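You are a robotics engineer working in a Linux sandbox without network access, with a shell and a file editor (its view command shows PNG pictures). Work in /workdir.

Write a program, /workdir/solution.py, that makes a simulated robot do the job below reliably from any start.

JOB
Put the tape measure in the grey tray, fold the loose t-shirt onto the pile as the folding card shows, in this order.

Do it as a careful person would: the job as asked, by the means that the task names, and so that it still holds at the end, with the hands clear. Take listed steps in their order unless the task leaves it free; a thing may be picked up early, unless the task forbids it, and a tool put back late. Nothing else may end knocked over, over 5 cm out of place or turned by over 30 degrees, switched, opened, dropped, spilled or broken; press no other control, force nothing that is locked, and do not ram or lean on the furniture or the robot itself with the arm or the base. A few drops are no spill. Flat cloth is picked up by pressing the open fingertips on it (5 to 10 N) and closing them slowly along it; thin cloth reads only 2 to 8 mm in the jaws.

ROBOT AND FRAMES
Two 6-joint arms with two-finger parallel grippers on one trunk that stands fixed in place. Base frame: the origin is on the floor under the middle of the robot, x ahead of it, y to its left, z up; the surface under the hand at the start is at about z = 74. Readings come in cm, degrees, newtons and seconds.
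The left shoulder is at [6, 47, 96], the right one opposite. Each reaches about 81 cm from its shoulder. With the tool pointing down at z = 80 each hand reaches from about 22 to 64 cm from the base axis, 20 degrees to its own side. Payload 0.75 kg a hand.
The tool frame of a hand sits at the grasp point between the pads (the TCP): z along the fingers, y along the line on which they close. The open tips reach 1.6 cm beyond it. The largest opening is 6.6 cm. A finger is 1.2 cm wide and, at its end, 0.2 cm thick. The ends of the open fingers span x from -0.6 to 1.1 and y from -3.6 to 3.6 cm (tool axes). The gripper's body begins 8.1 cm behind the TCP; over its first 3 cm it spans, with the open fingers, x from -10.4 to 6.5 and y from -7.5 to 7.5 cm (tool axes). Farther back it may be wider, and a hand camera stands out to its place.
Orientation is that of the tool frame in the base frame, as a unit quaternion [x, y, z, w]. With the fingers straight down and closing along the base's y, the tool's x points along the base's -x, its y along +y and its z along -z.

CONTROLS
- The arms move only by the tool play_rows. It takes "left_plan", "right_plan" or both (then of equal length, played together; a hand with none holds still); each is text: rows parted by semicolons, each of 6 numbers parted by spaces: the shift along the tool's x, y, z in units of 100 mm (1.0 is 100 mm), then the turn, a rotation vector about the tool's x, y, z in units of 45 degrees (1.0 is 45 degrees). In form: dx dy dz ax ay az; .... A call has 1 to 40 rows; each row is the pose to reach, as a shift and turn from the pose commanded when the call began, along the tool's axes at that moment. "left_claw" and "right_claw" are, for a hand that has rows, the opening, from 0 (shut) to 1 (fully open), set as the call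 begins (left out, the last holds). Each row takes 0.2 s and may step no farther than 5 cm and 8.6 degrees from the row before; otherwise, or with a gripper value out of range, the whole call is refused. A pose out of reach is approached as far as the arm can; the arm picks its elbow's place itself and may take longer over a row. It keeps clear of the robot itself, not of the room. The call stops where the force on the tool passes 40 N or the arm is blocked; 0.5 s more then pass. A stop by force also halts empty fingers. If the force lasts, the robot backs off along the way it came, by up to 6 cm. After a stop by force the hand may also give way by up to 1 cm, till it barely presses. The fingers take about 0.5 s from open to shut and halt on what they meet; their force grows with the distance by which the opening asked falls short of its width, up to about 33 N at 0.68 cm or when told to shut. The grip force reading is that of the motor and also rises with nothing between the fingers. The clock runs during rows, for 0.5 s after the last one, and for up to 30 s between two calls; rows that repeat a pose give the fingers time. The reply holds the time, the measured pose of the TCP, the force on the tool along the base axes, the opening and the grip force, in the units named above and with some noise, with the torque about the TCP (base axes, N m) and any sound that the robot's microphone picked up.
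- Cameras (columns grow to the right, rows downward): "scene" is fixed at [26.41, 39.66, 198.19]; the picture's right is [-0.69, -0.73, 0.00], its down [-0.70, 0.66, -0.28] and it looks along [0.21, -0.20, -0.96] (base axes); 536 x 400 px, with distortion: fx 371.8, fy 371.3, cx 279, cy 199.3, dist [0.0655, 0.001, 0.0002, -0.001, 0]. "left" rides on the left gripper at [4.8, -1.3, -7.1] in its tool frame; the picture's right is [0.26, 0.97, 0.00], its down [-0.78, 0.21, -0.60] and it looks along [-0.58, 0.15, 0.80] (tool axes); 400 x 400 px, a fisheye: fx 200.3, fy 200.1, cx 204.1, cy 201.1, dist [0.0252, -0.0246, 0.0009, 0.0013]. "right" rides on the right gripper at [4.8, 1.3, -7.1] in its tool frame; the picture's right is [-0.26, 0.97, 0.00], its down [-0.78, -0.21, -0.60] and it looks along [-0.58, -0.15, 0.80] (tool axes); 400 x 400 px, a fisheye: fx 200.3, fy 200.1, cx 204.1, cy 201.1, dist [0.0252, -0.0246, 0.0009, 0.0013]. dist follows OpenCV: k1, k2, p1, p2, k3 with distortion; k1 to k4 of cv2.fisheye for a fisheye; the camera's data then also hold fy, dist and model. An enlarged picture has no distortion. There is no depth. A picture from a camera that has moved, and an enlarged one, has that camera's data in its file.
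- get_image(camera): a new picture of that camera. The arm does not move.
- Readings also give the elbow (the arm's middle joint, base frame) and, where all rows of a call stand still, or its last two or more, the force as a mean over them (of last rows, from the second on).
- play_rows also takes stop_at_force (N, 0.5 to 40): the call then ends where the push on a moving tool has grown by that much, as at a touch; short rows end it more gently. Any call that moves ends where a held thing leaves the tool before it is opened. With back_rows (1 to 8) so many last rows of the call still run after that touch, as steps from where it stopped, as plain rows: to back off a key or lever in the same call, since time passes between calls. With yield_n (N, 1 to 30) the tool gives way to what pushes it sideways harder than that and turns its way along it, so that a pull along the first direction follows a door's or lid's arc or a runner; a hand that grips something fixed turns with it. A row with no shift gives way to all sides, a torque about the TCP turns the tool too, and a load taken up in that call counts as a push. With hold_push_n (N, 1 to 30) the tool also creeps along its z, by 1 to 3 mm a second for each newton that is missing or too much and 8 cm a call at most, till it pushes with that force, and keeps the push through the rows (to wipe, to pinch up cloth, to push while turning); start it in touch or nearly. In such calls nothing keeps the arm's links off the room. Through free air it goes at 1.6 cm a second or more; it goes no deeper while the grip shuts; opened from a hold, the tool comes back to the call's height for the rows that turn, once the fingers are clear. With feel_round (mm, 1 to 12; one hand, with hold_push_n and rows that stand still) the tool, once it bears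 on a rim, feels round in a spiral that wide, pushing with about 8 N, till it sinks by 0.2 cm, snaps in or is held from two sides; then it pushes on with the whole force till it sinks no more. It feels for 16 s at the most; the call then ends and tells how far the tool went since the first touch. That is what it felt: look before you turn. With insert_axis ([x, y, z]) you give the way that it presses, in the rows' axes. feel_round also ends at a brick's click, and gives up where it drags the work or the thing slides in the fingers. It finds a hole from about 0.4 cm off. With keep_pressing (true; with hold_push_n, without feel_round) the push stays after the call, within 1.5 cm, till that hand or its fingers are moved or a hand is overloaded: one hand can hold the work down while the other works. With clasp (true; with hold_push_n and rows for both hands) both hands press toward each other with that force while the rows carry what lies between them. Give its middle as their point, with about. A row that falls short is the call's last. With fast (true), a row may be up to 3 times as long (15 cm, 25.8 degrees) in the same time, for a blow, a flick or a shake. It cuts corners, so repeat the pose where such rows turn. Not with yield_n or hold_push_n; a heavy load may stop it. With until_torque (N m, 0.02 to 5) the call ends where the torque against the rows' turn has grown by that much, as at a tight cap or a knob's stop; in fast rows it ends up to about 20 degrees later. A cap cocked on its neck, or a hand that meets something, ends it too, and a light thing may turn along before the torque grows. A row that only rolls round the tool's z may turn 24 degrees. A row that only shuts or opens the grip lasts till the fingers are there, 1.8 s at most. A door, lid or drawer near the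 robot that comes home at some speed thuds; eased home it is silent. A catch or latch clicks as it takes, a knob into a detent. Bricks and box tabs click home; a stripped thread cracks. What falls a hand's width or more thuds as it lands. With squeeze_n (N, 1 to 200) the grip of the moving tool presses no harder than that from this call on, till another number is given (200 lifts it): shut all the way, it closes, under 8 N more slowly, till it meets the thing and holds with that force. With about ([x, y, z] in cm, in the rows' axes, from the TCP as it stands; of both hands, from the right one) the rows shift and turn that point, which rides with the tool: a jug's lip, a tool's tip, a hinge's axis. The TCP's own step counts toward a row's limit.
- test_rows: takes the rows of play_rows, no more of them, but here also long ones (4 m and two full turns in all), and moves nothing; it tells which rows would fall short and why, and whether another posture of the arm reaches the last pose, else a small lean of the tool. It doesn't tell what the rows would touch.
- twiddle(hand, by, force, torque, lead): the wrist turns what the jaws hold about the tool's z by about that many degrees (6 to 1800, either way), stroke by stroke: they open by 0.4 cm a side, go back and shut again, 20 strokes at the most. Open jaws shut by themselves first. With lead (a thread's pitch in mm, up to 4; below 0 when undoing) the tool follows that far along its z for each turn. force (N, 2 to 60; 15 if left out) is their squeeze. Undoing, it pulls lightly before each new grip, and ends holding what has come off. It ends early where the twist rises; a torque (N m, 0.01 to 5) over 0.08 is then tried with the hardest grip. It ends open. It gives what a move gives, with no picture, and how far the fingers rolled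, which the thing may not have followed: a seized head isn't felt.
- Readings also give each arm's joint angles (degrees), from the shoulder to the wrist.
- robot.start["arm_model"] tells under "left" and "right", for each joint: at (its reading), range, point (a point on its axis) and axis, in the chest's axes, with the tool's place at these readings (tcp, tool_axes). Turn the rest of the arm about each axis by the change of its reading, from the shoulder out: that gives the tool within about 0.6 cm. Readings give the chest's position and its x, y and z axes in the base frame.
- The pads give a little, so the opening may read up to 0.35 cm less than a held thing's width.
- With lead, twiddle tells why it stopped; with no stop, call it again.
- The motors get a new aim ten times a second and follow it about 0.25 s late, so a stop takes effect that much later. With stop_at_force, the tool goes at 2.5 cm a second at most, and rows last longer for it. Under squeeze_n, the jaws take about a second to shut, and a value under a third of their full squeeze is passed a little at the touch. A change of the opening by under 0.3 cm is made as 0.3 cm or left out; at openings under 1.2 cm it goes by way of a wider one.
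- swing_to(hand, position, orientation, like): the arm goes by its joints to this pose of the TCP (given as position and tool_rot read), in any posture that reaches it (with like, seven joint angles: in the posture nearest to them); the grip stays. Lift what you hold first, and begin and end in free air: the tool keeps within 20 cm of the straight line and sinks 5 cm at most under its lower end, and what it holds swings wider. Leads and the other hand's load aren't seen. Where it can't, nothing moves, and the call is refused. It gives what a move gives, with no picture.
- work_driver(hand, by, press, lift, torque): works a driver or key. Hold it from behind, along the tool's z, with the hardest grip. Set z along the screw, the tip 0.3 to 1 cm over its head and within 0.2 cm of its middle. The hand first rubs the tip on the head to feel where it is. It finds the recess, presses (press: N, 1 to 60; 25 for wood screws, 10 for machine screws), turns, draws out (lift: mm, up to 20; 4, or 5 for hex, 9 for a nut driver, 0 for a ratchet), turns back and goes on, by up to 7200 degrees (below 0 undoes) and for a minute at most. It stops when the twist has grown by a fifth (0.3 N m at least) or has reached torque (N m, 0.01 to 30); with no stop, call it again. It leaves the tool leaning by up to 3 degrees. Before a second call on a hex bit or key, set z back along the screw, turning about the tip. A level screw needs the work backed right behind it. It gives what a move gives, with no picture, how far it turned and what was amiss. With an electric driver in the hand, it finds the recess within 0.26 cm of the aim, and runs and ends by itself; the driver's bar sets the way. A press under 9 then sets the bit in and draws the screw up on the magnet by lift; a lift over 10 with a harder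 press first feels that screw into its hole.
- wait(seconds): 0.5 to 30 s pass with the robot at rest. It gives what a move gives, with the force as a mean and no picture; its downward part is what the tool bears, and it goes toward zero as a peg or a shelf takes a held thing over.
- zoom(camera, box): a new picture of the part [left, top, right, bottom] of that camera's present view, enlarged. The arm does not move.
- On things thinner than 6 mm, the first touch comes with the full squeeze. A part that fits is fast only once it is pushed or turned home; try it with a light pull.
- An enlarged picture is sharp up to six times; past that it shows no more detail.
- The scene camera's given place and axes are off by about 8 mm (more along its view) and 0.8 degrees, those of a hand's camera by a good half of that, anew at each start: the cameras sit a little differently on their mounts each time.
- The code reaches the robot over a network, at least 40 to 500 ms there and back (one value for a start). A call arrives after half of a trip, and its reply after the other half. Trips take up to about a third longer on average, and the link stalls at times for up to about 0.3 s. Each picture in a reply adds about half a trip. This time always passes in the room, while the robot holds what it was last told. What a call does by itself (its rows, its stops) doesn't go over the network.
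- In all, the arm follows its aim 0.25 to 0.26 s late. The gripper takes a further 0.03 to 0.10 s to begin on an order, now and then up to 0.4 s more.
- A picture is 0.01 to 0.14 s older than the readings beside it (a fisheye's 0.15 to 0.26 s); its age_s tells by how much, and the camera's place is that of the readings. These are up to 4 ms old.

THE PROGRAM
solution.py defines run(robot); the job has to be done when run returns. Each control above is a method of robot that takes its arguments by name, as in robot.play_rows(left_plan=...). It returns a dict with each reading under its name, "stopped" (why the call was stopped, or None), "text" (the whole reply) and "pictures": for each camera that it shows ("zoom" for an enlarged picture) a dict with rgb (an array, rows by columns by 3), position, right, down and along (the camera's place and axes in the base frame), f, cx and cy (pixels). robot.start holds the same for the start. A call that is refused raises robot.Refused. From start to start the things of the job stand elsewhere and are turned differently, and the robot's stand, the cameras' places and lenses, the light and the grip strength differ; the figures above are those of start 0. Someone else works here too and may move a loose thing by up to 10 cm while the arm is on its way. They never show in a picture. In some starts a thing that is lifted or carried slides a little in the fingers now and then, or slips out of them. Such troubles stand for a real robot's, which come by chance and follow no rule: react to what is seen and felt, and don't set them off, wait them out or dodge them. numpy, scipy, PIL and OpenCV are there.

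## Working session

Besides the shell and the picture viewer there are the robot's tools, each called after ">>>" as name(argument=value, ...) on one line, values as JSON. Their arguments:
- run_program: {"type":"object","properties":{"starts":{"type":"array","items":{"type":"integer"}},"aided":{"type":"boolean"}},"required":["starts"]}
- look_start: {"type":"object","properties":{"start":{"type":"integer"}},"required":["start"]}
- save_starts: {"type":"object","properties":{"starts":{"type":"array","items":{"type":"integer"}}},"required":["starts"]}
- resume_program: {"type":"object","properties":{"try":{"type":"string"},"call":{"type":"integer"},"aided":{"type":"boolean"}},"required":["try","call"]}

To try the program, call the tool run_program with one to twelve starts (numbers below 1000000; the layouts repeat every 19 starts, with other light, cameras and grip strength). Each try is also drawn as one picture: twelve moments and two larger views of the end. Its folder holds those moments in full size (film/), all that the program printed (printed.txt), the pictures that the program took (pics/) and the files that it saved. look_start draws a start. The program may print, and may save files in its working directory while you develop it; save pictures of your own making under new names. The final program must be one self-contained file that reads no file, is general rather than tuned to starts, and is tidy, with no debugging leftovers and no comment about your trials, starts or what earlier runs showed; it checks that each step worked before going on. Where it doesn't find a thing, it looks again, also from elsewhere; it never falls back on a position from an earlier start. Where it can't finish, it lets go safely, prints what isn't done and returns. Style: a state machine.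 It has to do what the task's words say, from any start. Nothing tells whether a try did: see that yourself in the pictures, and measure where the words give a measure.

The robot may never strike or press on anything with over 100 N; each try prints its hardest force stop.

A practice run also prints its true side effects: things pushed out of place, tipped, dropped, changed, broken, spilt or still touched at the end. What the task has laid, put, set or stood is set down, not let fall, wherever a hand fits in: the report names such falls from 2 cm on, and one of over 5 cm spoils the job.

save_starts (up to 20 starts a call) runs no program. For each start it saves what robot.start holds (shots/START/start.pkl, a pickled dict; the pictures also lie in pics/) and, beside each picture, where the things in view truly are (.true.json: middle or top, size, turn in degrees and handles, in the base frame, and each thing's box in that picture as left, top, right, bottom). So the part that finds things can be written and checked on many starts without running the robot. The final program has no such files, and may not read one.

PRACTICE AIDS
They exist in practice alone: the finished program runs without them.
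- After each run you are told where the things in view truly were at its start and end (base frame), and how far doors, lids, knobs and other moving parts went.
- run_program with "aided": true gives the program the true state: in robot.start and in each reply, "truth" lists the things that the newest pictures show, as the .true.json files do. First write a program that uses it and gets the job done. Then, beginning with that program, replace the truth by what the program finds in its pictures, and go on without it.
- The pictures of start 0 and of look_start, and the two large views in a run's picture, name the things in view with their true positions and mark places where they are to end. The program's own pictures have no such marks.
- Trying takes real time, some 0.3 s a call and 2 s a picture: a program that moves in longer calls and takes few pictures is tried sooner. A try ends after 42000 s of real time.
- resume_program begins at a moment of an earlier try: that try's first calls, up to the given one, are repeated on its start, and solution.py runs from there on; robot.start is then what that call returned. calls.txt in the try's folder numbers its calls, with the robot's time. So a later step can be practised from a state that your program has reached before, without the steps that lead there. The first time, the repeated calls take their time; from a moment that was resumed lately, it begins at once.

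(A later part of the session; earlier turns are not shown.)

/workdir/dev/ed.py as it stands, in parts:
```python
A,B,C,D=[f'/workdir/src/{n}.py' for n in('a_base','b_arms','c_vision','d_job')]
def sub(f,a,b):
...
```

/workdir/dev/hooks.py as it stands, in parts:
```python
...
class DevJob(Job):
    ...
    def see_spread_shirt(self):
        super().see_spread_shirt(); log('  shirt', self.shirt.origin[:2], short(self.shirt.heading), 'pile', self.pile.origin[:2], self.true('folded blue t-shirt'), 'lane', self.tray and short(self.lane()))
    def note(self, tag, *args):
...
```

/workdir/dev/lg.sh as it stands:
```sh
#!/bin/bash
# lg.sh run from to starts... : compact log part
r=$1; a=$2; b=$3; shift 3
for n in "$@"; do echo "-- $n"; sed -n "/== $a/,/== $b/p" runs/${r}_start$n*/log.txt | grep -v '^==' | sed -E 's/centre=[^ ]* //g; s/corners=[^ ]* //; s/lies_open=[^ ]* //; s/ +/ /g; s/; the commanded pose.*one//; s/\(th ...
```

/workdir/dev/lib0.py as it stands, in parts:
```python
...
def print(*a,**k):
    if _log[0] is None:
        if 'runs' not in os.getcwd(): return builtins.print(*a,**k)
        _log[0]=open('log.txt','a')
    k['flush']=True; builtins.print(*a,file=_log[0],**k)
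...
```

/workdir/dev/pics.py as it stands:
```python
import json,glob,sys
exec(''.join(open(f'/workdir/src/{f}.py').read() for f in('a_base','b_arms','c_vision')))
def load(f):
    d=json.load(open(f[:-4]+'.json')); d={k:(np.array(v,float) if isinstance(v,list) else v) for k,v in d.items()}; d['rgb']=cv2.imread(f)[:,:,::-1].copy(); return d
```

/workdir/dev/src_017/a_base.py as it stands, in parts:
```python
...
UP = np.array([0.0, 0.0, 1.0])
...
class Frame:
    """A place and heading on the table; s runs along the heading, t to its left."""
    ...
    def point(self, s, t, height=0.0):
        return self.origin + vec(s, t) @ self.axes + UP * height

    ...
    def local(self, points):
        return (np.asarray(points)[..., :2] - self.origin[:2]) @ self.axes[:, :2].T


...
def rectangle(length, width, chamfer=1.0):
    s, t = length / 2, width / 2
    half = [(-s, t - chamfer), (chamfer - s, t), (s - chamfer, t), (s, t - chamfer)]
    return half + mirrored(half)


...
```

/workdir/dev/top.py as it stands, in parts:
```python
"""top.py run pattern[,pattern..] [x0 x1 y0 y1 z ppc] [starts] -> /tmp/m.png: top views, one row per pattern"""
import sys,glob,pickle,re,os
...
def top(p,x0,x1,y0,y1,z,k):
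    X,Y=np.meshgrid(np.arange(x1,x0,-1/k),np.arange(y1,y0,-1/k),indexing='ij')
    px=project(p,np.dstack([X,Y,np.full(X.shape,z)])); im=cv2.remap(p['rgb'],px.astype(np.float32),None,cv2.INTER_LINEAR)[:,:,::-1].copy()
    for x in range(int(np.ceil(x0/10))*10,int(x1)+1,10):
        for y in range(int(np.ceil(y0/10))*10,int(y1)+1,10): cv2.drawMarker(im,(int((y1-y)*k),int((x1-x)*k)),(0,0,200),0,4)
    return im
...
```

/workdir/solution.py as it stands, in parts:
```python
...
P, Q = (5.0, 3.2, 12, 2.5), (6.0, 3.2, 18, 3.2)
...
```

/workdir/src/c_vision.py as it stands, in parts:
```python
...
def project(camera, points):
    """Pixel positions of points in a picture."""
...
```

```bash
cd /workdir && cat > dev/final.py <<'E'
"""final.py run [name] [starts] -> /tmp/m.png: overhead views of the stack in the true pile's frame, with its outline and 1.5 cm round it"""
import sys,glob,pickle,os
exec(''.join(open(f'/workdir/src/{f}.py').read() for f in('a_base','b_arms','c_vision')))
run=sys.argv[1]; name=sys.argv[2] if len(sys.argv)>2 else 'stacked'; k=int(os.environ.get('K',13)); cols=int(os.environ.get('C',4)); ims=[]
dirs=[d for r in run.split(',') for d in sorted(glob.glob(f'runs/{r}_*'),key=lambda d:int(d.split('start')[1].split('_')[0])) if len(sys.argv)<4 or d.split('start')[1].split('_')[0] in sys.argv[3:]]
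for d in dirs:
    try: D=pickle.load(open(f'{d}/v99_{name}.pkl','rb'))
    except FileNotFoundError: continue
    T=D['truth'] or []; P=sorted([t for t in T if t['name']=='folded blue t-shirt'],key=lambda t:-t['centre'][2]); S=[t for t in T if t['name']=='blue t-shirt']
    if P: F=Frame(P[0]['centre'],P[0]['yaw']+90); src='true'
    else: F=Frame(*D['pile']); F=Frame(F.point(1.2,0),F.heading); src='seen'
    s,t=np.meshgrid(np.arange(16,-16,-1/k),np.arange(16,-16,-1/k),indexing='ij')
    pts=F.origin+np.dstack([s,t])@F.axes+UP*5.3
    im=cv2.remap(D['pic']['rgb'],project(D['pic'],pts).astype(np.float32),None,cv2.INTER_CUBIC)[:,:,::-1].copy()
    for m,c in((0,(0,0,255)),(1.5,(0,200,255))):
        cv2.rectangle(im,(int((16-9.45-m)*k),int((16-11.45-m)*k)),(int((16+9.45+m)*k),int((16+11.45+m)*k)),c,1)
    txt=f"{d[5:8]} {d.split('start')[1][:6]} {src}"
    if S: txt+=f" top {S[0]['top_z']} neck {F.local(S[0]['neck']).round(1)}"
    cv2.putText(im,txt,(3,12),0,.42,(0,0,0)); ims.append(im)
while len(ims)%cols: ims.append(np.zeros_like(ims[0]))
cv2.imwrite('/tmp/m.png',np.vstack([np.hstack(ims[i:i+cols]) for i in range(0,len(ims),cols)]))
E
python3 dev/final.py 019; for n in 31 32 33 34 35 36 37 38 39 40 41 42; do echo $n $(grep -A1 -E '== (fold_near_side|fold_hem|stack)' runs/019_start$n/log.txt | grep seen | sed -E 's/ *seen \[[^]]*\] //; s/\|.*top_z=([0-9.]*).*/z\1;/') $(sed -n '/== spread/,/== fold_near/p' runs/019_start$n/log.txt | grep closed | sed -E 's/.* w([0-9.]+) \|.* w([0-9.]+)/\1,\2/') st $(sed -n '/== stack/,/== ret/p' runs/019_start$n/log.txt | grep -E 'closed' | sed -E 's/.* w([0-9.]+) \|.* w([0-9.]+)/\1,\2/'); done; grep -H 'stopped' runs/019*/log.txt | sed -E 's/runs.019_start//; s/; the comm.*mea//; s/\(the readings[^)]*\)//; s/the force on the tool passed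 its limit//; s/ +/ /g' | cut -c1-200
```

```text
31 96.1 [6.1 9.6] 1.1 z76.3; 178.6 [14. 17.3 42.3] 0.5 z77.5; 177.1 [20.1 18. ] 1.0 z78.8; 0.42,0.24 st 0.54,0.71
32 92.6 [7.4 9.7] 0.8 z76.3; 179.0 [15.6 18. 42.3] 0.4 z76.8; 179.7 [19.2 19. ] 1.0 z78.4; 0.43,0.22 st 0.4,0.87
33 95.4 [6.9 9.1] 0.5 z76.0; 180.2 [14.6 18.1 41.4] 0.5 z77.1; 179.1 [20.4 18.4] 0.5 z78.1; 0.43,0.29 st 0.6,0.65
34 95.5 [ 6.1 10.5] 0.7 z76.1; 176.1 [11.6 15.4 42.6] 0.6 z78.2; 179.5 [20.5 15.1] 0.5 z78.2; 0.44,0.45 st 0.47,0.78
35 94.5 [6.1 8.5] 1.1 z76.4; 178.2 [12.6 17.8 41. ] 0.5 z77.5; 180.3 [20.8 17. ] 0.7 z79.9; 0.41,0.27 st 0.62,0.81
36 95.1 [6.3 9.4] 0.6 z76.1; 177.6 [13.5 17.8 42. ] 0.4 z77.1; 177.7 [20.5 17.3] 0.6 z78.9; 0.42,0.33 st 0.6,0.54
37 95.7 [6.7 9.8] 0.8 z76.5; 179.4 [15.2 17.5 41.3] 0.3 z77.6; 179.1 [20.2 18.8] 0.6 z78.6; 0.43,0.39 st 0.72,0.61
38 97.9 [4.8 9.9] 0.6 z76.5; 178.2 [10.7 18.6 41.3] 0.4 z76.7; 179.8 [20.6 17.5] 1.0 z78.1; 0.41,0.22 st 0.65,0.59
39 97.1 [5.3 8.9] 0.8 z76.1; 178.0 [10.9 18.2 41.2] 0.4 z78.1; 177.8 [20.5 18.2] 1.0 z79.5; 0.37,0.52 st 0.52,0.67
40 94.4 [6.8 8.8] 1.0 z76.1; 178.8 [14.2 18.3 41.9] 0.6 z77.2; 178.7 [20.3 17.8] 0.6 z78.5; 0.35,0.24 st 0.62,0.77
41 95.3 [6. 8.7] 0.6 z76.2; 178.8 [13. 18. 41.8] 0.3 z76.8; 179.7 [22. 16.9] 0.5 z79.1; 0.39,0.29 st 0.36,0.65
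42 95.1 [5.6 9.9] 0.6 z76.4; 178.2 [12.9 18.8 41.1] 0.5 z77.1; 181.2 [20.4 18.5] 1.5 z79.6; 176.2 [20.9 19.4] 1.0 z78.6; 179.4 [21.4 19.3] 1.4 z78.4; 0.37,0.44 st 0.0,0.2 0.0,0.0 0.0,0.2 0.15,0.24 0.2,0.0 0.29,0.0 0.0,0.66 0.0,0.59 0.26,0.58
32/log.txt: ! #44 play_rows stopped in row 1 (right hand): at 40 N ; the commanded pose is now the me l [66. 20.3 74.8] F[ 5 -4 2] w0.45 r [26.7 16.6 74.8] F[2 6 2] w3.09
35/log.txt: ! #44 play_rows stopped in row 1 (right hand): at 40 N ; the commanded pose is now the me l [66.3 21. 74.7] F[-5 2 3] w0.41 r [26.8 16.5 74.4] F[-2 -8 1] w3.16
35/log.txt: ! #99 play_rows stopped in row 6 (left hand): at 40 N l [45.2 51.1 77.9] F[-2 0 3] w6.59 r [ 49.1 -62.4 95.2] F[-1 1 0] w6.59
38/log.txt: ! #44 play_rows stopped in row 1 (right hand): at 43 N ; the commanded pose is now the me l [67.1 19.4 75.1] F[ 0 -1 2] w0.49 r [27.5 14.4 74.6] F[-1 0 0] w3.4
42/log.txt: ! #136 play_rows stopped in row 1 (right hand): at 47 N ; the commanded pose is now the me l [41. 0.5 75.8] F[-2 2 5] w4.78 r [ 40.1 -13.6 75.7] F[-4 -2 1] w3.16
42/log.txt: ! #143 play_rows stopped in row 1 (right hand): at 50 N ; the commanded pose is now the me l [41. 0.6 75.8] F[-4 4 2] w4.85 r [ 40.1 -13.9 75.5] F[-3 0 2] w3.13
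42/log.txt: ! #150 play_rows stopped in row 1 (right hand): at 46 N ; the commanded pose is now the me l [42. 0.6 74.9] F[1 0 2] w0.29 r [ 39.6 -14. 75.6] F[-4 -4 10] w3.81
42/log.txt: ! #162 play_rows stopped in row 1 (left hand): at 42 N l [41.9 -0.1 75.7] F[ 0 -1 0] w3.76 r [ 42.8 -11.8 75.5] F[-2 -1 5] w0.63
```

View /tmp/m.png

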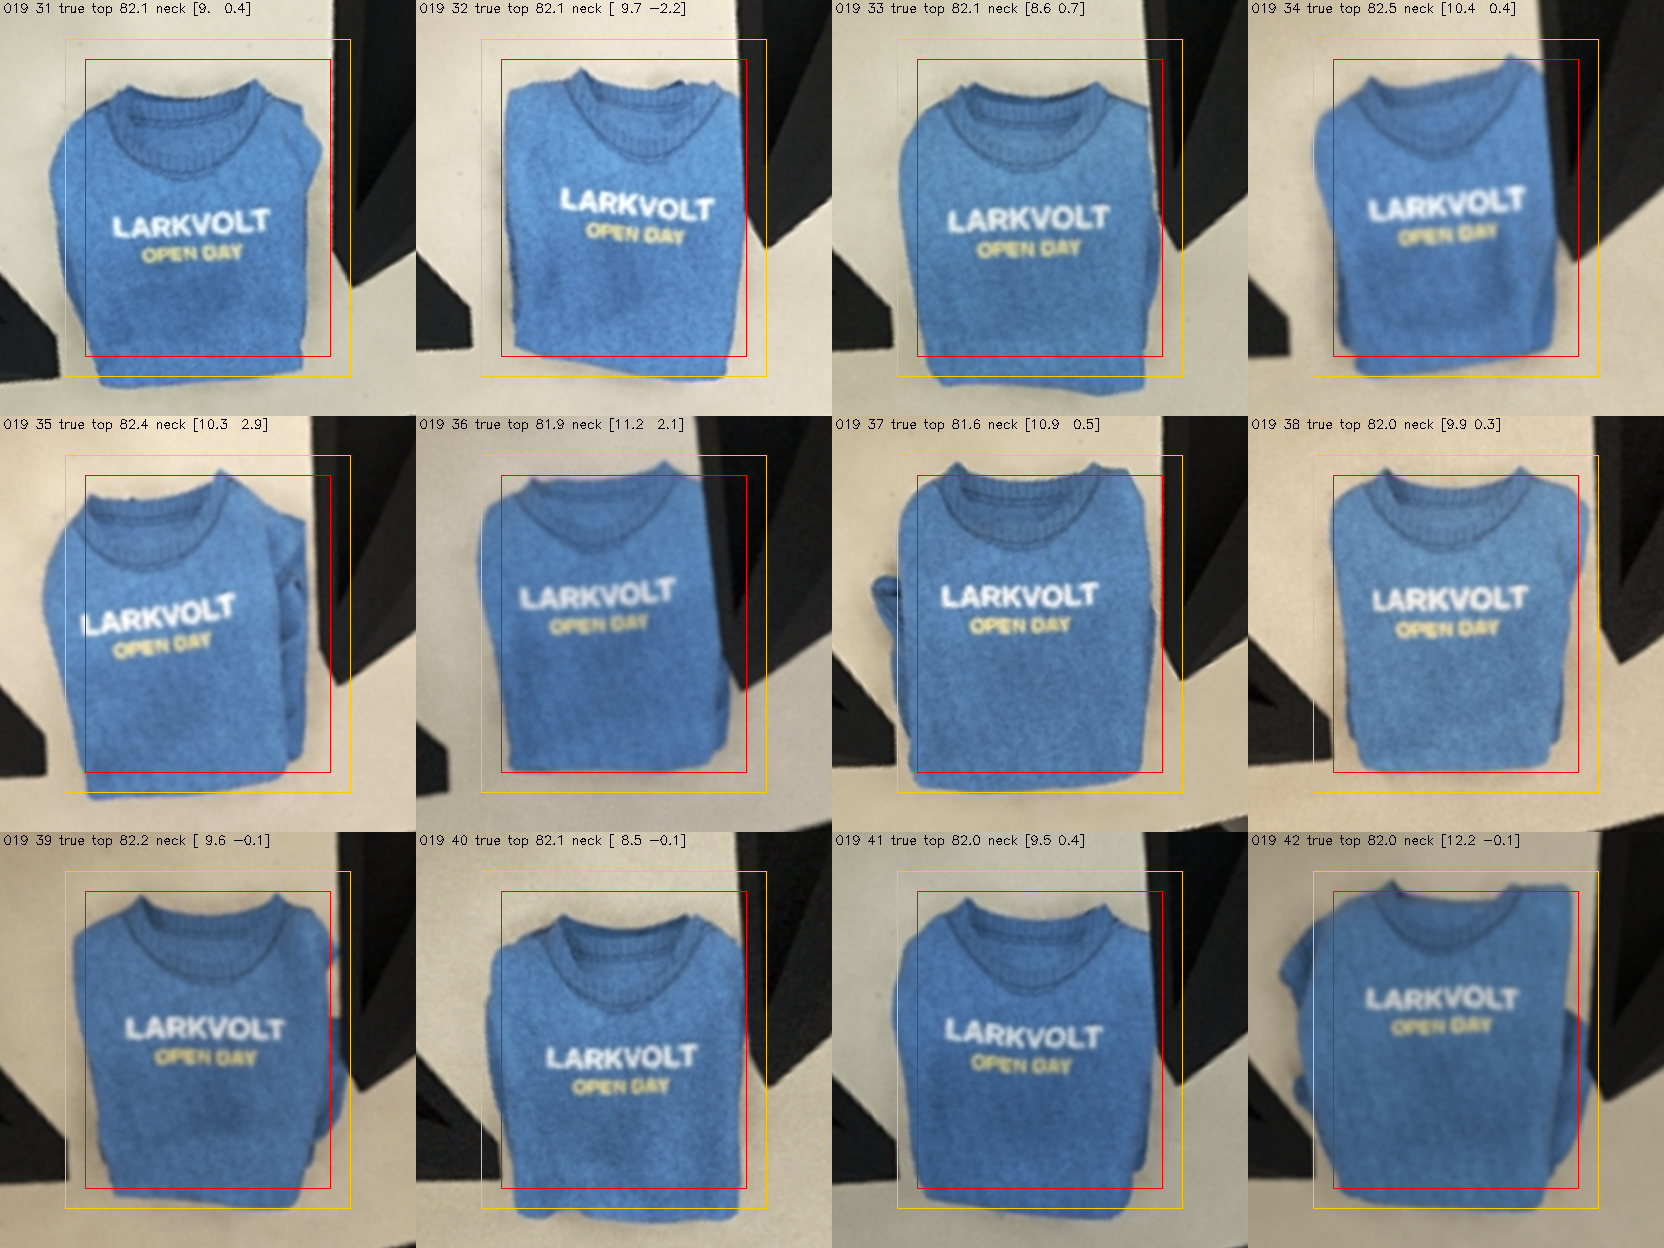

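```bash
cd /workdir && python3 - <<'E'
import cv2,glob,numpy as np
exec(open('dev/top.py').read().split("if __name__")[0])
rows=[[],[]]
for n in (31,32,35,36,40,41):
    for i,(tag,box,sz) in enumerate((('fold_hem',(20,68,-15,14),(290,480)),('stack',(20,49,-21,8),(290,290)))):
        D=pickle.load(open(sorted(glob.glob(f'runs/019_start{n}/v*_{tag}.pkl'))[-1],'rb')); rows[i].append(cv2.resize(top(D['pic'],*box,75.5,10),sz))
cv2.imwrite('/tmp/m.png',np.vstack([np.hstack(r) for r in rows]))
E
for n in 31 32 35 36 40 41; do W=140 dev/lg.sh 019 stack return_pile $n | grep -E '^--|seen|pinched|laid' | sed 's/F\[[^]]*\]//g'; grep -A1 -E '== fetch_pile' runs/019_start$n/log.txt | tail -1 | cut -c1-50; python3 -c "
import pickle
print([(t['centre'],t['yaw']+90) for t in pickle.load(open('runs/019_start$n/v99_stacked.pkl','rb'))['truth'] if t['name'].startswith('folded')])"; done
```

```text
-- 31
 seen [32.9 -4.7 74. ] 177.1 [20.1 18. ] 1.0 | top_z=78.8 neck=[22.3,-6.4,74.2]
 #108 pinched -10.0 6.0 | l [43. 0.6 74.9]  w0.54 | r [ 42.1 -10.5 75.2]  w0.71
 #111 laid | l [35.2 29.1 80.4]  w0.49 | r [32.7 17.3 80.6]  w0.63
  pile [42.5 21.1 74. ] -13.9 [22.5 20.1] 0.9 |  |
[([44.1, 18.9, 77.1], -15.0), ([43.9, 19.2, 75.0], -17.0)]
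-- 32
 seen [32.9 -7.6 74. ] 179.7 [19.2 19. ] 1.0 | top_z=78.4 neck=[21.7,-8.3,74.2]
 #109 pinched -9.6 6.6 | l [42.1 -1.1 74.6]  w0.4 | r [ 41.8 -14. 75.1]  w0.87
 #112 laid | l [36.8 27. 80.5]  w0.32 | r [33.4 14.1 80.2]  w0.77
  pile [43.3 18.4 74. ] -15.1 [22.6 20.3] 1.0 |  |
[([44.5, 17.1, 77.1], -15.0), ([44.3, 17.5, 75.0], -18.0)]
-- 35
 seen [32.8 -6.3 74. ] 180.3 [20.8 17. ] 0.7 | top_z=79.9 neck=[22.2,-7.3,74.2]
 #110 pinched -10.4 4.9 | l [42.9 -1.9 75.3]  w0.62 | r [ 43.2 -10.8 75.2]  w0.81
 #115 laid | l [34.9 26.7 80.3]  w0.57 | r [32.8 16.9 79.5]  w0.65
  pile [42.6 19.5 74. ] -14.6 [21.7 19. ] 0.7 |  |
[([43.9, 17.7, 77.1], -14.0), ([43.7, 17.9, 75.0], -17.0)]
-- 36
 seen [33. -6.3 74. ] 177.7 [20.5 17.3] 0.6 | top_z=78.9 neck=[22.2,-5.5,74.2]
 #108 pinched -10.3 5.3 | l [42.8 -1.9 75.2]  w0.6 | r [ 42.7 -11.8 75.3]  w0.54
 #113 laid | l [36.3 27.5 80.4]  w0.57 | r [33.9 17.3 80.6]  w0.48
  pile [43.5 20.  74. ] -15.9 [22.2 19.7] 0.9 |  |
[([44.0, 19.0, 77.1], -15.0), ([43.9, 19.3, 75.0], -18.0)]
-- 40
 seen [33.2 -6.3 74. ] 178.7 [20.3 17.8] 0.6 | top_z=78.5 neck=[23.8,-6.4,74.2]
 #108 pinched -10.2 4.7 | l [43.1 -2.4 75.5]  w0.62 | r [ 42.9 -10.7 75.2]  w0.77
 #111 laid | l [35.6 26.3 80.4]  w0.57 | r [33.5 17.2 80.5]  w0.66
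  pile [43.1 19.3 74. ] -15.5 [21.7 18.4] 0.4 |  |
[([44.7, 18.9, 77.1], -15.0), ([44.5, 19.2, 75.0], -18.0)]
-- 41
 seen [32.8 -7.4 74. ] 179.7 [22. 16.9] 0.5 | top_z=79.1 neck=[22.3,-6.2,74.2]
 #108 pinched -10.8 5.5 | l [43.1 -2.8 75.1]  w0.36 | r [ 42.8 -12.6 75.2]  w0.65
 #113 laid | l [35.4 26.3 80.4]  w0.31 | r [32.8 15.6 80.2]  w0.6
  pile [43.3 18.4 74. ] -15.4 [22.1 18.8] 0.7 |  |
[([44.1, 17.4, 77.1], -15.0), ([43.9, 17.7, 75.0], -17.0)]
```

View /tmp/m.png

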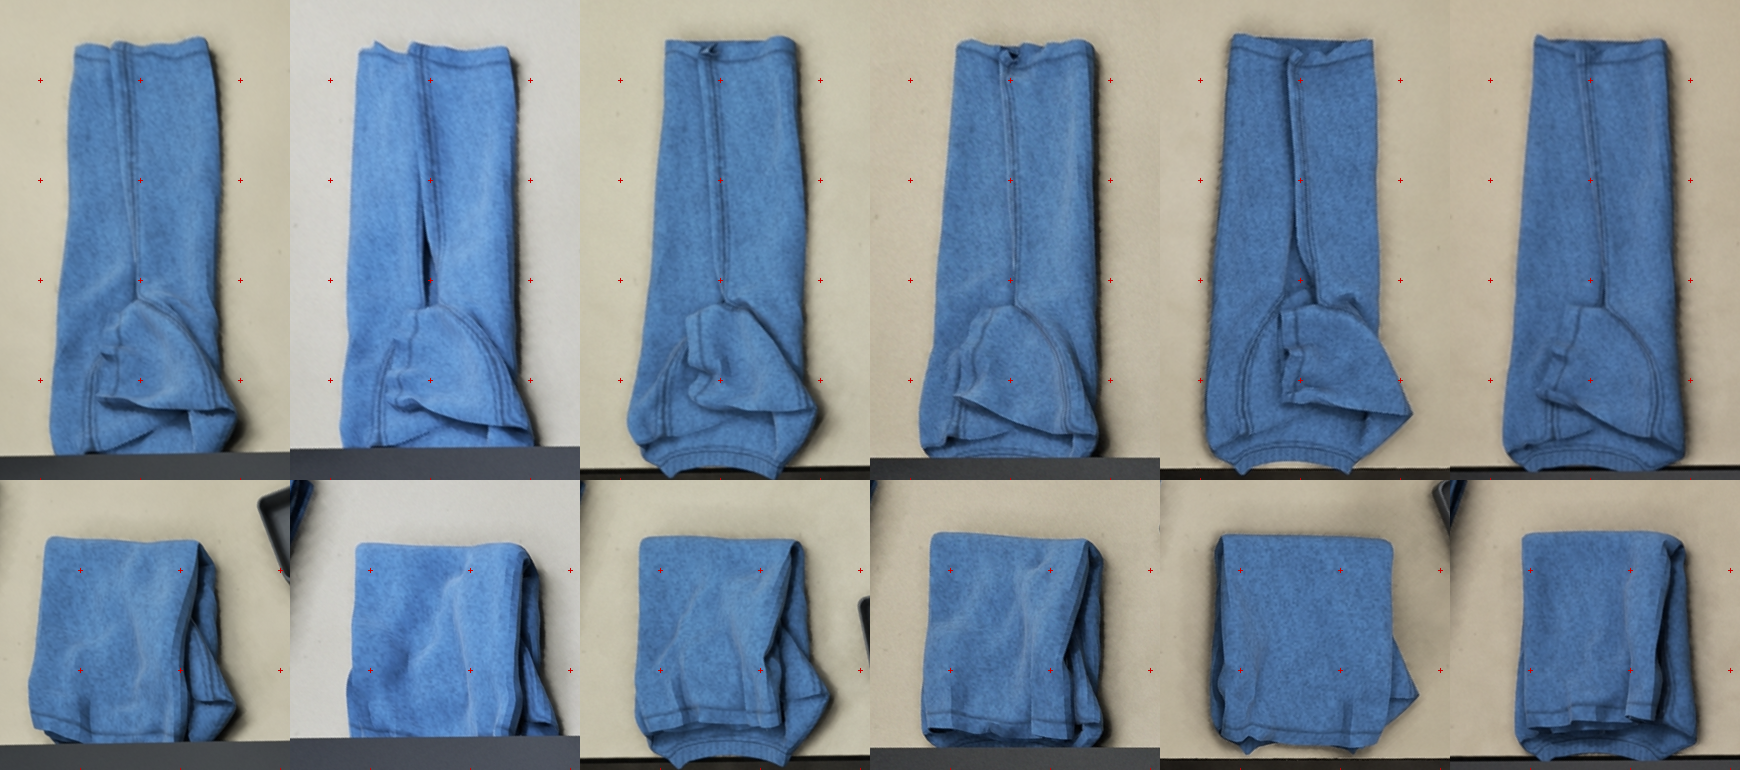

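```bash
cd /workdir; ls; ls src dev runs | head -150; wc -l src/*.py dev/hooks.py
```

```text
dev
pics
runs
shots
solution.py
src
start0
dev:
__pycache__
build.sh
cal1.py
cal2.py
cal3.py
cal4.py
cal5.py
cal6.py
ed.py
fake.py
final.py
ghost.py
hooks.py
lg.py
lg.sh
lib0.py
lib1.py
mont.py
pics.py
scene.pkl
smoke.py
smoke.sh
src_016
src_017
top.py
tv.py
tvis.py
v_11.py
v_13.py
v_14.py
v_16.py
v_17.py
v_18.py
v_19.py
v_cal.py
v_fake.py
v_ghost.py

runs:
002_start0
003_start3
004_start0
004_start12
004_start5
004_start8
005_start0
005_start1
005_start10
005_start12
005_start13
005_start17
005_start18
005_start3
005_start5
005_start7
005_start8
005_start9
006_start0
006_start11
006_start15
006_start16
006_start2
006_start5
006_start6
006_start7
007_start0
007_start1
007_start10
007_start12
007_start13
007_start17
007_start3
007_start5
007_start6
007_start7
007_start8
007_start9
008_start0
008_start10
008_start5
008_start7
009_start19
009_start20
009_start21
009_start22
009_start23
009_start24
009_start25
009_start26
009_start27
009_start28
009_start29
009_start30
010_start19
010_start22
010_start23
010_start25
010_start27
010_start29
010_start31
010_start33
011_start31
011_start32
011_start33
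011_start34
011_start35
011_start36
011_start37
011_start38
011_start39
011_start40
011_start41
011_start42
012_start31
012_start32
012_start33
012_start34
012_start35
012_start36
012_start37
012_start38
012_start39
012_start40
012_start41
012_start42
013_start31
013_start32
013_start33
013_start34
013_start35
013_start36
013_start37
013_start38
013_start39
013_start40
013_start41
013_start42
014_start31
015_start31
016_start31
016_start32
016_start33
016_start34
016_start35
016_start36
016_start37
016_start38
016_start39
016_start40
  159 src/a_base.py
  193 src/b_arms.py
  274 src/c_vision.py
  499 src/d_job.py
    3 src/e_run.py
   75 dev/hooks.py
 1203 total
```

```bash
cd /workdir; cat src/a_base.py src/b_arms.py
```

```text
"""Put the tape measure in the tray, then fold the loose t-shirt onto the pile.

The shirt is folded as the card shows: face down, sides and sleeves in, hem up
to the collar, turned over onto the pile. The last step takes both hands, so the
pile is slid to where both reach it and is put back in its place afterwards.

Lengths are in cm and angles in degrees, in the robot's base frame.
"""
import cv2
import numpy as np
from scipy import ndimage
from scipy.optimize import least_squares
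from scipy.spatial.transform import Rotation

HANDS = ("left", "right")
SIDE = {"left": 1, "right": -1}
UP = np.array([0.0, 0.0, 1.0])
TABLE = 74.0
FLAT_CLOTH = TABLE + 0.3

# The arms: link lengths, the fingertips in the tool frame, the largest opening.
UPPER_ARM, ELBOW_OFFSET = np.hypot(30, 6), np.degrees(np.arctan2(6, 30))
FOREARM, HAND = 30.0, 20.0
TIP = np.array([0.0, 0.0, 1.6])
OPEN = 6.6
ROLL_RANGE = 167

# The things. The shirt's half outline runs from the hem's corner to the neck,
# as (distance from the hem, distance from the middle line).
TAPE_WIDTH, TAPE_HEIGHT = 5.0, 1.8
TRAY_SIZE, TRAY_HEIGHT, TRAY_FLOOR = (11.0, 9.0), 2.0, 0.4
PILE_LENGTH, PILE_WIDTH, PILE_HEIGHT = 22.9, 18.9, 4.2
PILE_OFFSET, PILE_DRAG = 1.2, 9.0  # its middle lies so far toward the collar; it bears at about this radius
HEM_CORNER, CUFF_TOP, SHOULDER = (0.0, 16.65), (34.2, 25.5), (41.2, 14.4)
COLLAR = [(44.0, 6.6), (45.3, 5.4), (43.9, 2.8), (43.5, 0.0)]
SHIRT_HALF = [HEM_CORNER, (26.4, 16.6), (24.9, 20.3), CUFF_TOP, SHOULDER] + COLLAR
SHIRT_LENGTH = 43.5


class GiveUp(Exception):
    """The job cannot be carried on."""


# ---------------------------------------------------------------- geometry

def vec(*numbers):
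    return np.array(numbers, float)


def at(point, z):
    return vec(point[0], point[1], z)


def toward(heading):
    return vec(np.cos(np.radians(heading)), np.sin(np.radians(heading)), 0)


def heading_of(direction):
    return np.degrees(np.arctan2(direction[1], direction[0]))


def wrap(angle):
    return (angle + 180) % 360 - 180


def turn(axis, angle):
    return Rotation.from_euler(axis, angle, degrees=True)


def pointing(heading, slope=0, roll=0):
    """Tool rotation: fingers tipped from straight down toward heading, then rolled."""
    return turn("z", heading) * turn("y", 180 - slope) * turn("z", roll)


class Frame:
    """A place and heading on the table; s runs along the heading, t to its left."""

    def __init__(self, origin, heading):
        self.origin = at(origin, TABLE)
        self.heading = heading
        self.axes = np.array([toward(heading), toward(heading + 90)])

    def point(self, s, t, height=0.0):
        return self.origin + vec(s, t) @ self.axes + UP * height

    def polygon(self, corners):
        return (self.origin + np.asarray(corners) @ self.axes)[:, :2]

    def local(self, points):
        return (np.asarray(points)[..., :2] - self.origin[:2]) @ self.axes[:, :2].T


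def mirrored(half):
    return [(s, -t) for s, t in half[::-1]]


def shoulder_line(t):
    """Distance from the hem to the shirt's top edge, t from the middle line."""
    return np.interp(abs(t), [COLLAR[0][1], SHOULDER[1], CUFF_TOP[1]],
                     [COLLAR[0][0], SHOULDER[0], CUFF_TOP[0]])


def folded_half(at_hem, at_top):
    """Half outline of the shirt with that side folded in."""
    return [(0.0, at_hem), (shoulder_line(at_top), at_top)] + COLLAR


def folded_shirt(length, width):
    """Outline of a fully folded shirt about its middle; length is from the fold to the neck."""
    half = [(-length / 2, width / 2 - 1.2), (1.2 - length / 2, width / 2), (length / 2 - 1.2, width / 2)]
    half += [(s - SHIRT_LENGTH + length / 2, t) for s, t in COLLAR]
    return half + mirrored(half)


def rectangle(length, width, chamfer=1.0):
    s, t = length / 2, width / 2
    half = [(-s, t - chamfer), (chamfer - s, t), (s - chamfer, t), (s, t - chamfer)]
    return half + mirrored(half)


def distance_to_outline(points, polygon):
    sides = np.roll(polygon, -1, 0) - polygon
    offsets = points[:, None] - polygon
    share = np.clip((offsets * sides).sum(2) / ((sides ** 2).sum(1) + 1e-9), 0, 1)
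    return np.linalg.norm(offsets - share[..., None] * sides, axis=2).min(1)


def soften(misses, scale):
    """Misses in units of scale, with the large ones counting for little."""
    return np.sqrt(np.log1p((misses / scale) ** 2))


def fit_outline(points, shape, frame, sizes=()):
    """Fit shape(*sizes), lying in a frame, to edge points: frame, sizes, misfit.

    A size that the points leave open stays as it was given.
    """
    def misses(x):
        return distance_to_outline(points, Frame(x[:2], x[2]).polygon(shape(*x[3:])))

    x = np.r_[frame.origin[:2], frame.heading, sizes]
    for scale in (2.0, 0.4):
        x = least_squares(lambda x: np.r_[soften(misses(x), scale), (x[3:] - sizes) / scale / 1.5], x, max_nfev=80).x
    return Frame(x[:2], x[2]), x[3:], np.percentile(misses(x), 90)


def completed(points, polygon):
    """Edge points, with the polygon's own where a stretch of the edge was not seen."""
    own = np.vstack([np.linspace(a, b, int(2 * np.linalg.norm(b - a)) + 2)
                     for a, b in zip(polygon, np.roll(polygon, -1, 0))])
    return np.vstack([points, own[np.linalg.norm(own[:, None] - points, axis=2).min(1) > 1.5]])


def crossing(points, through, heading):
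    """How far from a point, along that heading, an outline's edge points lie."""
    along, across = Frame(through, heading).local(points).T
    along, across = along[along > 0], abs(across[along > 0])
    return np.median(along[across <= max(1.0, across.min())])


# -------------------------------------------------------------------- arms

class Arms:
    """Moves the hands. A pose is the true (fingertip position, tool rotation).

    The motors' readings are a little off; joint_error and offset are what has to
    be added to the read joint angles and to the fingertips that follow from them.
    """

    def __init__(self, robot):
        self.robot = robot
        self.state = robot.start
        chest = np.array(robot.start["chest position"], float)
        self.shoulder = {h: chest + robot.start["arm_model"][h]["point"][1] for h in HANDS}
        self.joint_error = {h: np.zeros(6) for h in HANDS}
        self.offset = {h: np.zeros(3) for h in HANDS}

    def call(self, name, **arguments):
        reply = getattr(self.robot, name)(**arguments)
        if "left_position" in reply:
            self.state = reply
        return reply

    def reading(self, hand):
        """The read pose, and the read joint angles with the same signs for both arms."""
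        tool = Rotation.from_quat(self.state[hand + "_tool_rot"])
        q, sign = self.state[hand + "_joint angles"], -SIDE[hand]
        return (self.state[hand + "_position"] + tool.apply(TIP), tool,
                vec(sign * q[0], q[1], q[3], sign * q[4], q[5], sign * q[6]))

    def error(self, hand, q):
        """The shift and rotation from the read pose to the true one, at read angles q."""
        read_points, read_tool = self.links(hand, q)
        points, tool = self.links(hand, q + self.joint_error[hand])
        return points[3] - read_points[3] + self.offset[hand], tool * read_tool.inv()

    def pose(self, hand):
        tip, tool, q = self.reading(hand)
        shift, rotation = self.error(hand, q)
        return tip + shift, rotation * tool

    def as_read(self, hand, tip, tool):
        shift, rotation = self.error(hand, self.angles(hand, tip, tool) - self.joint_error[hand])
        return tip - shift, rotation.inv() * tool

    def tip(self, hand):
        return self.pose(hand)[0]

    def rotation(self, hand):
        return self.pose(hand)[1]

    def joints(self, hand):
        return self.reading(hand)[2] + self.joint_error[hand]

    def opening(self, hand):
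        return self.state[hand + "_gripper_width"]

    def links(self, hand, q):
        """Shoulder, elbow, wrist and fingertips at joint angles q, and the tool rotation."""
        waist = turn("z", q[0])
        forearm = waist * turn("y", q[1] + q[2])
        tool = forearm * turn("ZYZ", q[3:])
        shoulder = self.shoulder[hand]
        elbow = shoulder + (waist * turn("y", q[1] + ELBOW_OFFSET)).apply(UP * UPPER_ARM)
        wrist = elbow + forearm.apply(UP * FOREARM)
        return np.array([shoulder, elbow, wrist, wrist + tool.apply(UP * HAND + TIP)]), tool

    def angles(self, hand, tip, tool):
        """The waist, shoulder, elbow and three wrist angles for a pose."""
        wrist = tip - tool.apply(UP * HAND + TIP) - self.shoulder[hand]
        span = np.clip(np.linalg.norm(wrist), 1, UPPER_ARM + FOREARM - 0.01)
        bend = np.degrees(np.arccos((span ** 2 - UPPER_ARM ** 2 - FOREARM ** 2) / (2 * UPPER_ARM * FOREARM)))
        rise = np.arccos((UPPER_ARM ** 2 + span ** 2 - FOREARM ** 2) / (2 * UPPER_ARM * span))
        upper = np.degrees(np.arctan2(np.hypot(*wrist[:2]), wrist[2]) - rise)
        forearm = turn("z", heading_of(wrist)) * turn("y", upper + bend)
        return np.r_[heading_of(wrist), upper - ELBOW_OFFSET, bend + ELBOW_OFFSET,
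                     (forearm.inv() * tool).as_euler("ZYZ", degrees=True)]

    def within_reach(self, hand, tip, tool):
        q = self.angles(hand, tip, tool)
        return q[1] < 67.5 and 38 < q[2] < 175 and q[4] < 123.5

    def reaching(self, hand, tip, tool, axis=None):
        """The pose, with the tool leant outward (about axis, if given) as far as it must."""
        fingers, outward = tool.apply(UP), tip - self.shoulder[hand]
        if axis is None:
            axis = np.cross(fingers, outward)
        axis = axis / np.linalg.norm(axis) * np.sign(np.cross(axis, fingers) @ outward)
        for angle in range(90):
            leant = Rotation.from_rotvec(axis * angle, degrees=True) * tool
            if self.within_reach(hand, tip, leant):
                return tip, leant
        raise GiveUp(f"the {hand} hand cannot reach {np.round(tip)}")

    def level(self, hand, tip, closing, tilt=0, roll=90, lean=0):
        """A pose closing along that heading, with the rear fingertip lower only by tilt."""
        tool = pointing(closing, tilt, roll) * turn("y", lean)
        return self.reaching(hand, tip, tool, tool.apply([0, 1, 0]))

    def first_roll(self, hand, tip, heading, slope, sense):
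        """The roll, fingers one above the other, that leaves room for half a turn in that sense."""
        angle = self.angles(hand, *self.reaching(hand, tip, pointing(heading, slope, 90)))[5]
        return 90 if -ROLL_RANGE < sense * angle <= 180 - ROLL_RANGE else -90

    def unwound(self, hand, poses):
        """The poses, one after the other, rolled only as far as the wrist goes."""
        q, result = self.joints(hand), []
        angle, last = q[5], q[5] + (180 if q[4] < 0 else 0)
        for tip, tool in poses:
            solved = self.angles(hand, tip, tool)[5]
            angle, last = angle + wrap(solved - last), solved
            result.append((tip, tool * turn("z", np.clip(angle, -ROLL_RANGE, ROLL_RANGE) - angle)))
        return result

    def play(self, ways, step=4.0, swing=8.4, opening=None, **options):
        """Take the hands through their lists of poses, together and in straight lines."""
        rows = {h: [self.as_read(h, *self.pose(h))] for h in ways}
        for goals in zip(*([self.as_read(h, *pose) for pose in way] for h, way in ways.items())):
            legs = {h: (rows[h][-1], tip, (rows[h][-1][1].inv() * tool).as_rotvec())
                    for h, (tip, tool) in zip(ways, goals)}
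            count = int(max(max(np.linalg.norm(tip - begin[0]) / step,
                                np.degrees(np.linalg.norm(rotvec)) / swing)
                            for begin, tip, rotvec in legs.values())) + 1
            for h, ((tip0, tool0), tip, rotvec) in legs.items():
                rows[h] += [(tip0 + (tip - tip0) * u, tool0 * Rotation.from_rotvec(rotvec * u))
                            for u in np.arange(1, count + 1) / count]
        if opening is not None:
            options.update({h + "_claw": width / OPEN for h, width in zip(ways, np.resize(opening, 2).tolist())})
        for first in range(0, len(next(iter(rows.values()))) - 1, 40):
            plans = {h + "_plan": "; ".join(self.row(r[first], pose) for pose in r[first + 1:first + 41])
                     for h, r in rows.items()}
            if self.call("play_rows", **plans, **options)["stopped"]:
                return False
        return True

    @staticmethod
    def row(start, pose):
        (tip0, tool0), (tip, tool) = start, pose
        shift = tool0.inv().apply(tip - tool.apply(TIP) - tip0 + tool0.apply(TIP)) / 10
        rotation = (tool0.inv() * tool).as_rotvec(degrees=True) / 45
        return " ".join(f"{x:.4f}" for x in (*shift, *rotation))

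    def move(self, ways, **options):
        """As play, but leaning the tools where a pose is out of reach."""
        return self.play({h: [self.reaching(h, *pose) for pose in way] for h, way in ways.items()},
                         **options)

    def shift(self, shifts, **options):
        return self.move({h: [(self.tip(h) + d, self.rotation(h))] for h, d in shifts.items()},
                         **options)

    def stay(self, hands, rows=1, **options):
        return self.play({h: [self.pose(h)] * rows for h in hands}, **options)

    def downward(self, hands):
        """Straight down in the tools' axes, for pressing on the table."""
        return [float(x) for x in np.mean([self.rotation(h).inv().apply(-UP) for h in hands], 0)]

    def travel(self, goals, **options):
        """Go through free air by the joints, so that no wrist winds up on the way."""
        goals = {h: self.reaching(h, *pose) for h, pose in goals.items()}
        first = {h: self.joints(h) for h in goals}
        last = {h: self.angles(h, *pose) for h, pose in goals.items()}
        count = 2 + int(max(np.max(abs(last[h] - first[h]) / [10, 10, 12, 16, 14, 16]) for h in goals))
        ways = {h: [] for h in goals}
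        for h in goals:
            for u in np.arange(1, count + 1) / count:
                points, tool = self.links(h, first[h] + (last[h] - first[h]) * u)
                floor = self.tip(h)[2] * (1 - u) + goals[h][0][2] * u
                ways[h].append((at(points[3], max(points[3][2], floor)), tool))
        self.play(ways, step=14, swing=25, fast=True, **options)
        for h, (tip, tool) in goals.items():
            if abs(self.joints(h) - last[h]).max() > 25:
                self.swing(h, tip + UP * 4, tool, last[h])

    def swing(self, hand, tip, tool, q):
        sign = -SIDE[hand]
        like = sign * q[0], q[1], 0, q[2], sign * q[3], q[4], sign * q[5]
        tip, tool = self.as_read(hand, tip, tool)
        self.call("swing_to", hand=hand, like=[float(x) for x in like],
                  position=(tip - tool.apply(TIP)).tolist(), orientation=tool.as_quat().tolist())

    def sight_gap(self, hand, q, eye, points):
        """By how much the lines of sight from eye to points miss the arm at angles q."""
        shoulder, elbow, wrist, tip = self.links(hand, q)[0]
        centres = np.vstack([np.linspace(shoulder, elbow, 6), np.linspace(elbow, wrist, 6),
                             np.linspace(wrist, tip, 6)[1:4]])
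        radii = np.r_[[6.0] * 12, 7.0, 9.0, 8.5]
        rays = (points - eye) / np.linalg.norm(points - eye, axis=1)[:, None]
        gaps = np.linalg.norm(np.cross(rays[:, None], centres - eye), axis=2) - radii
        return gaps.min(1)
```

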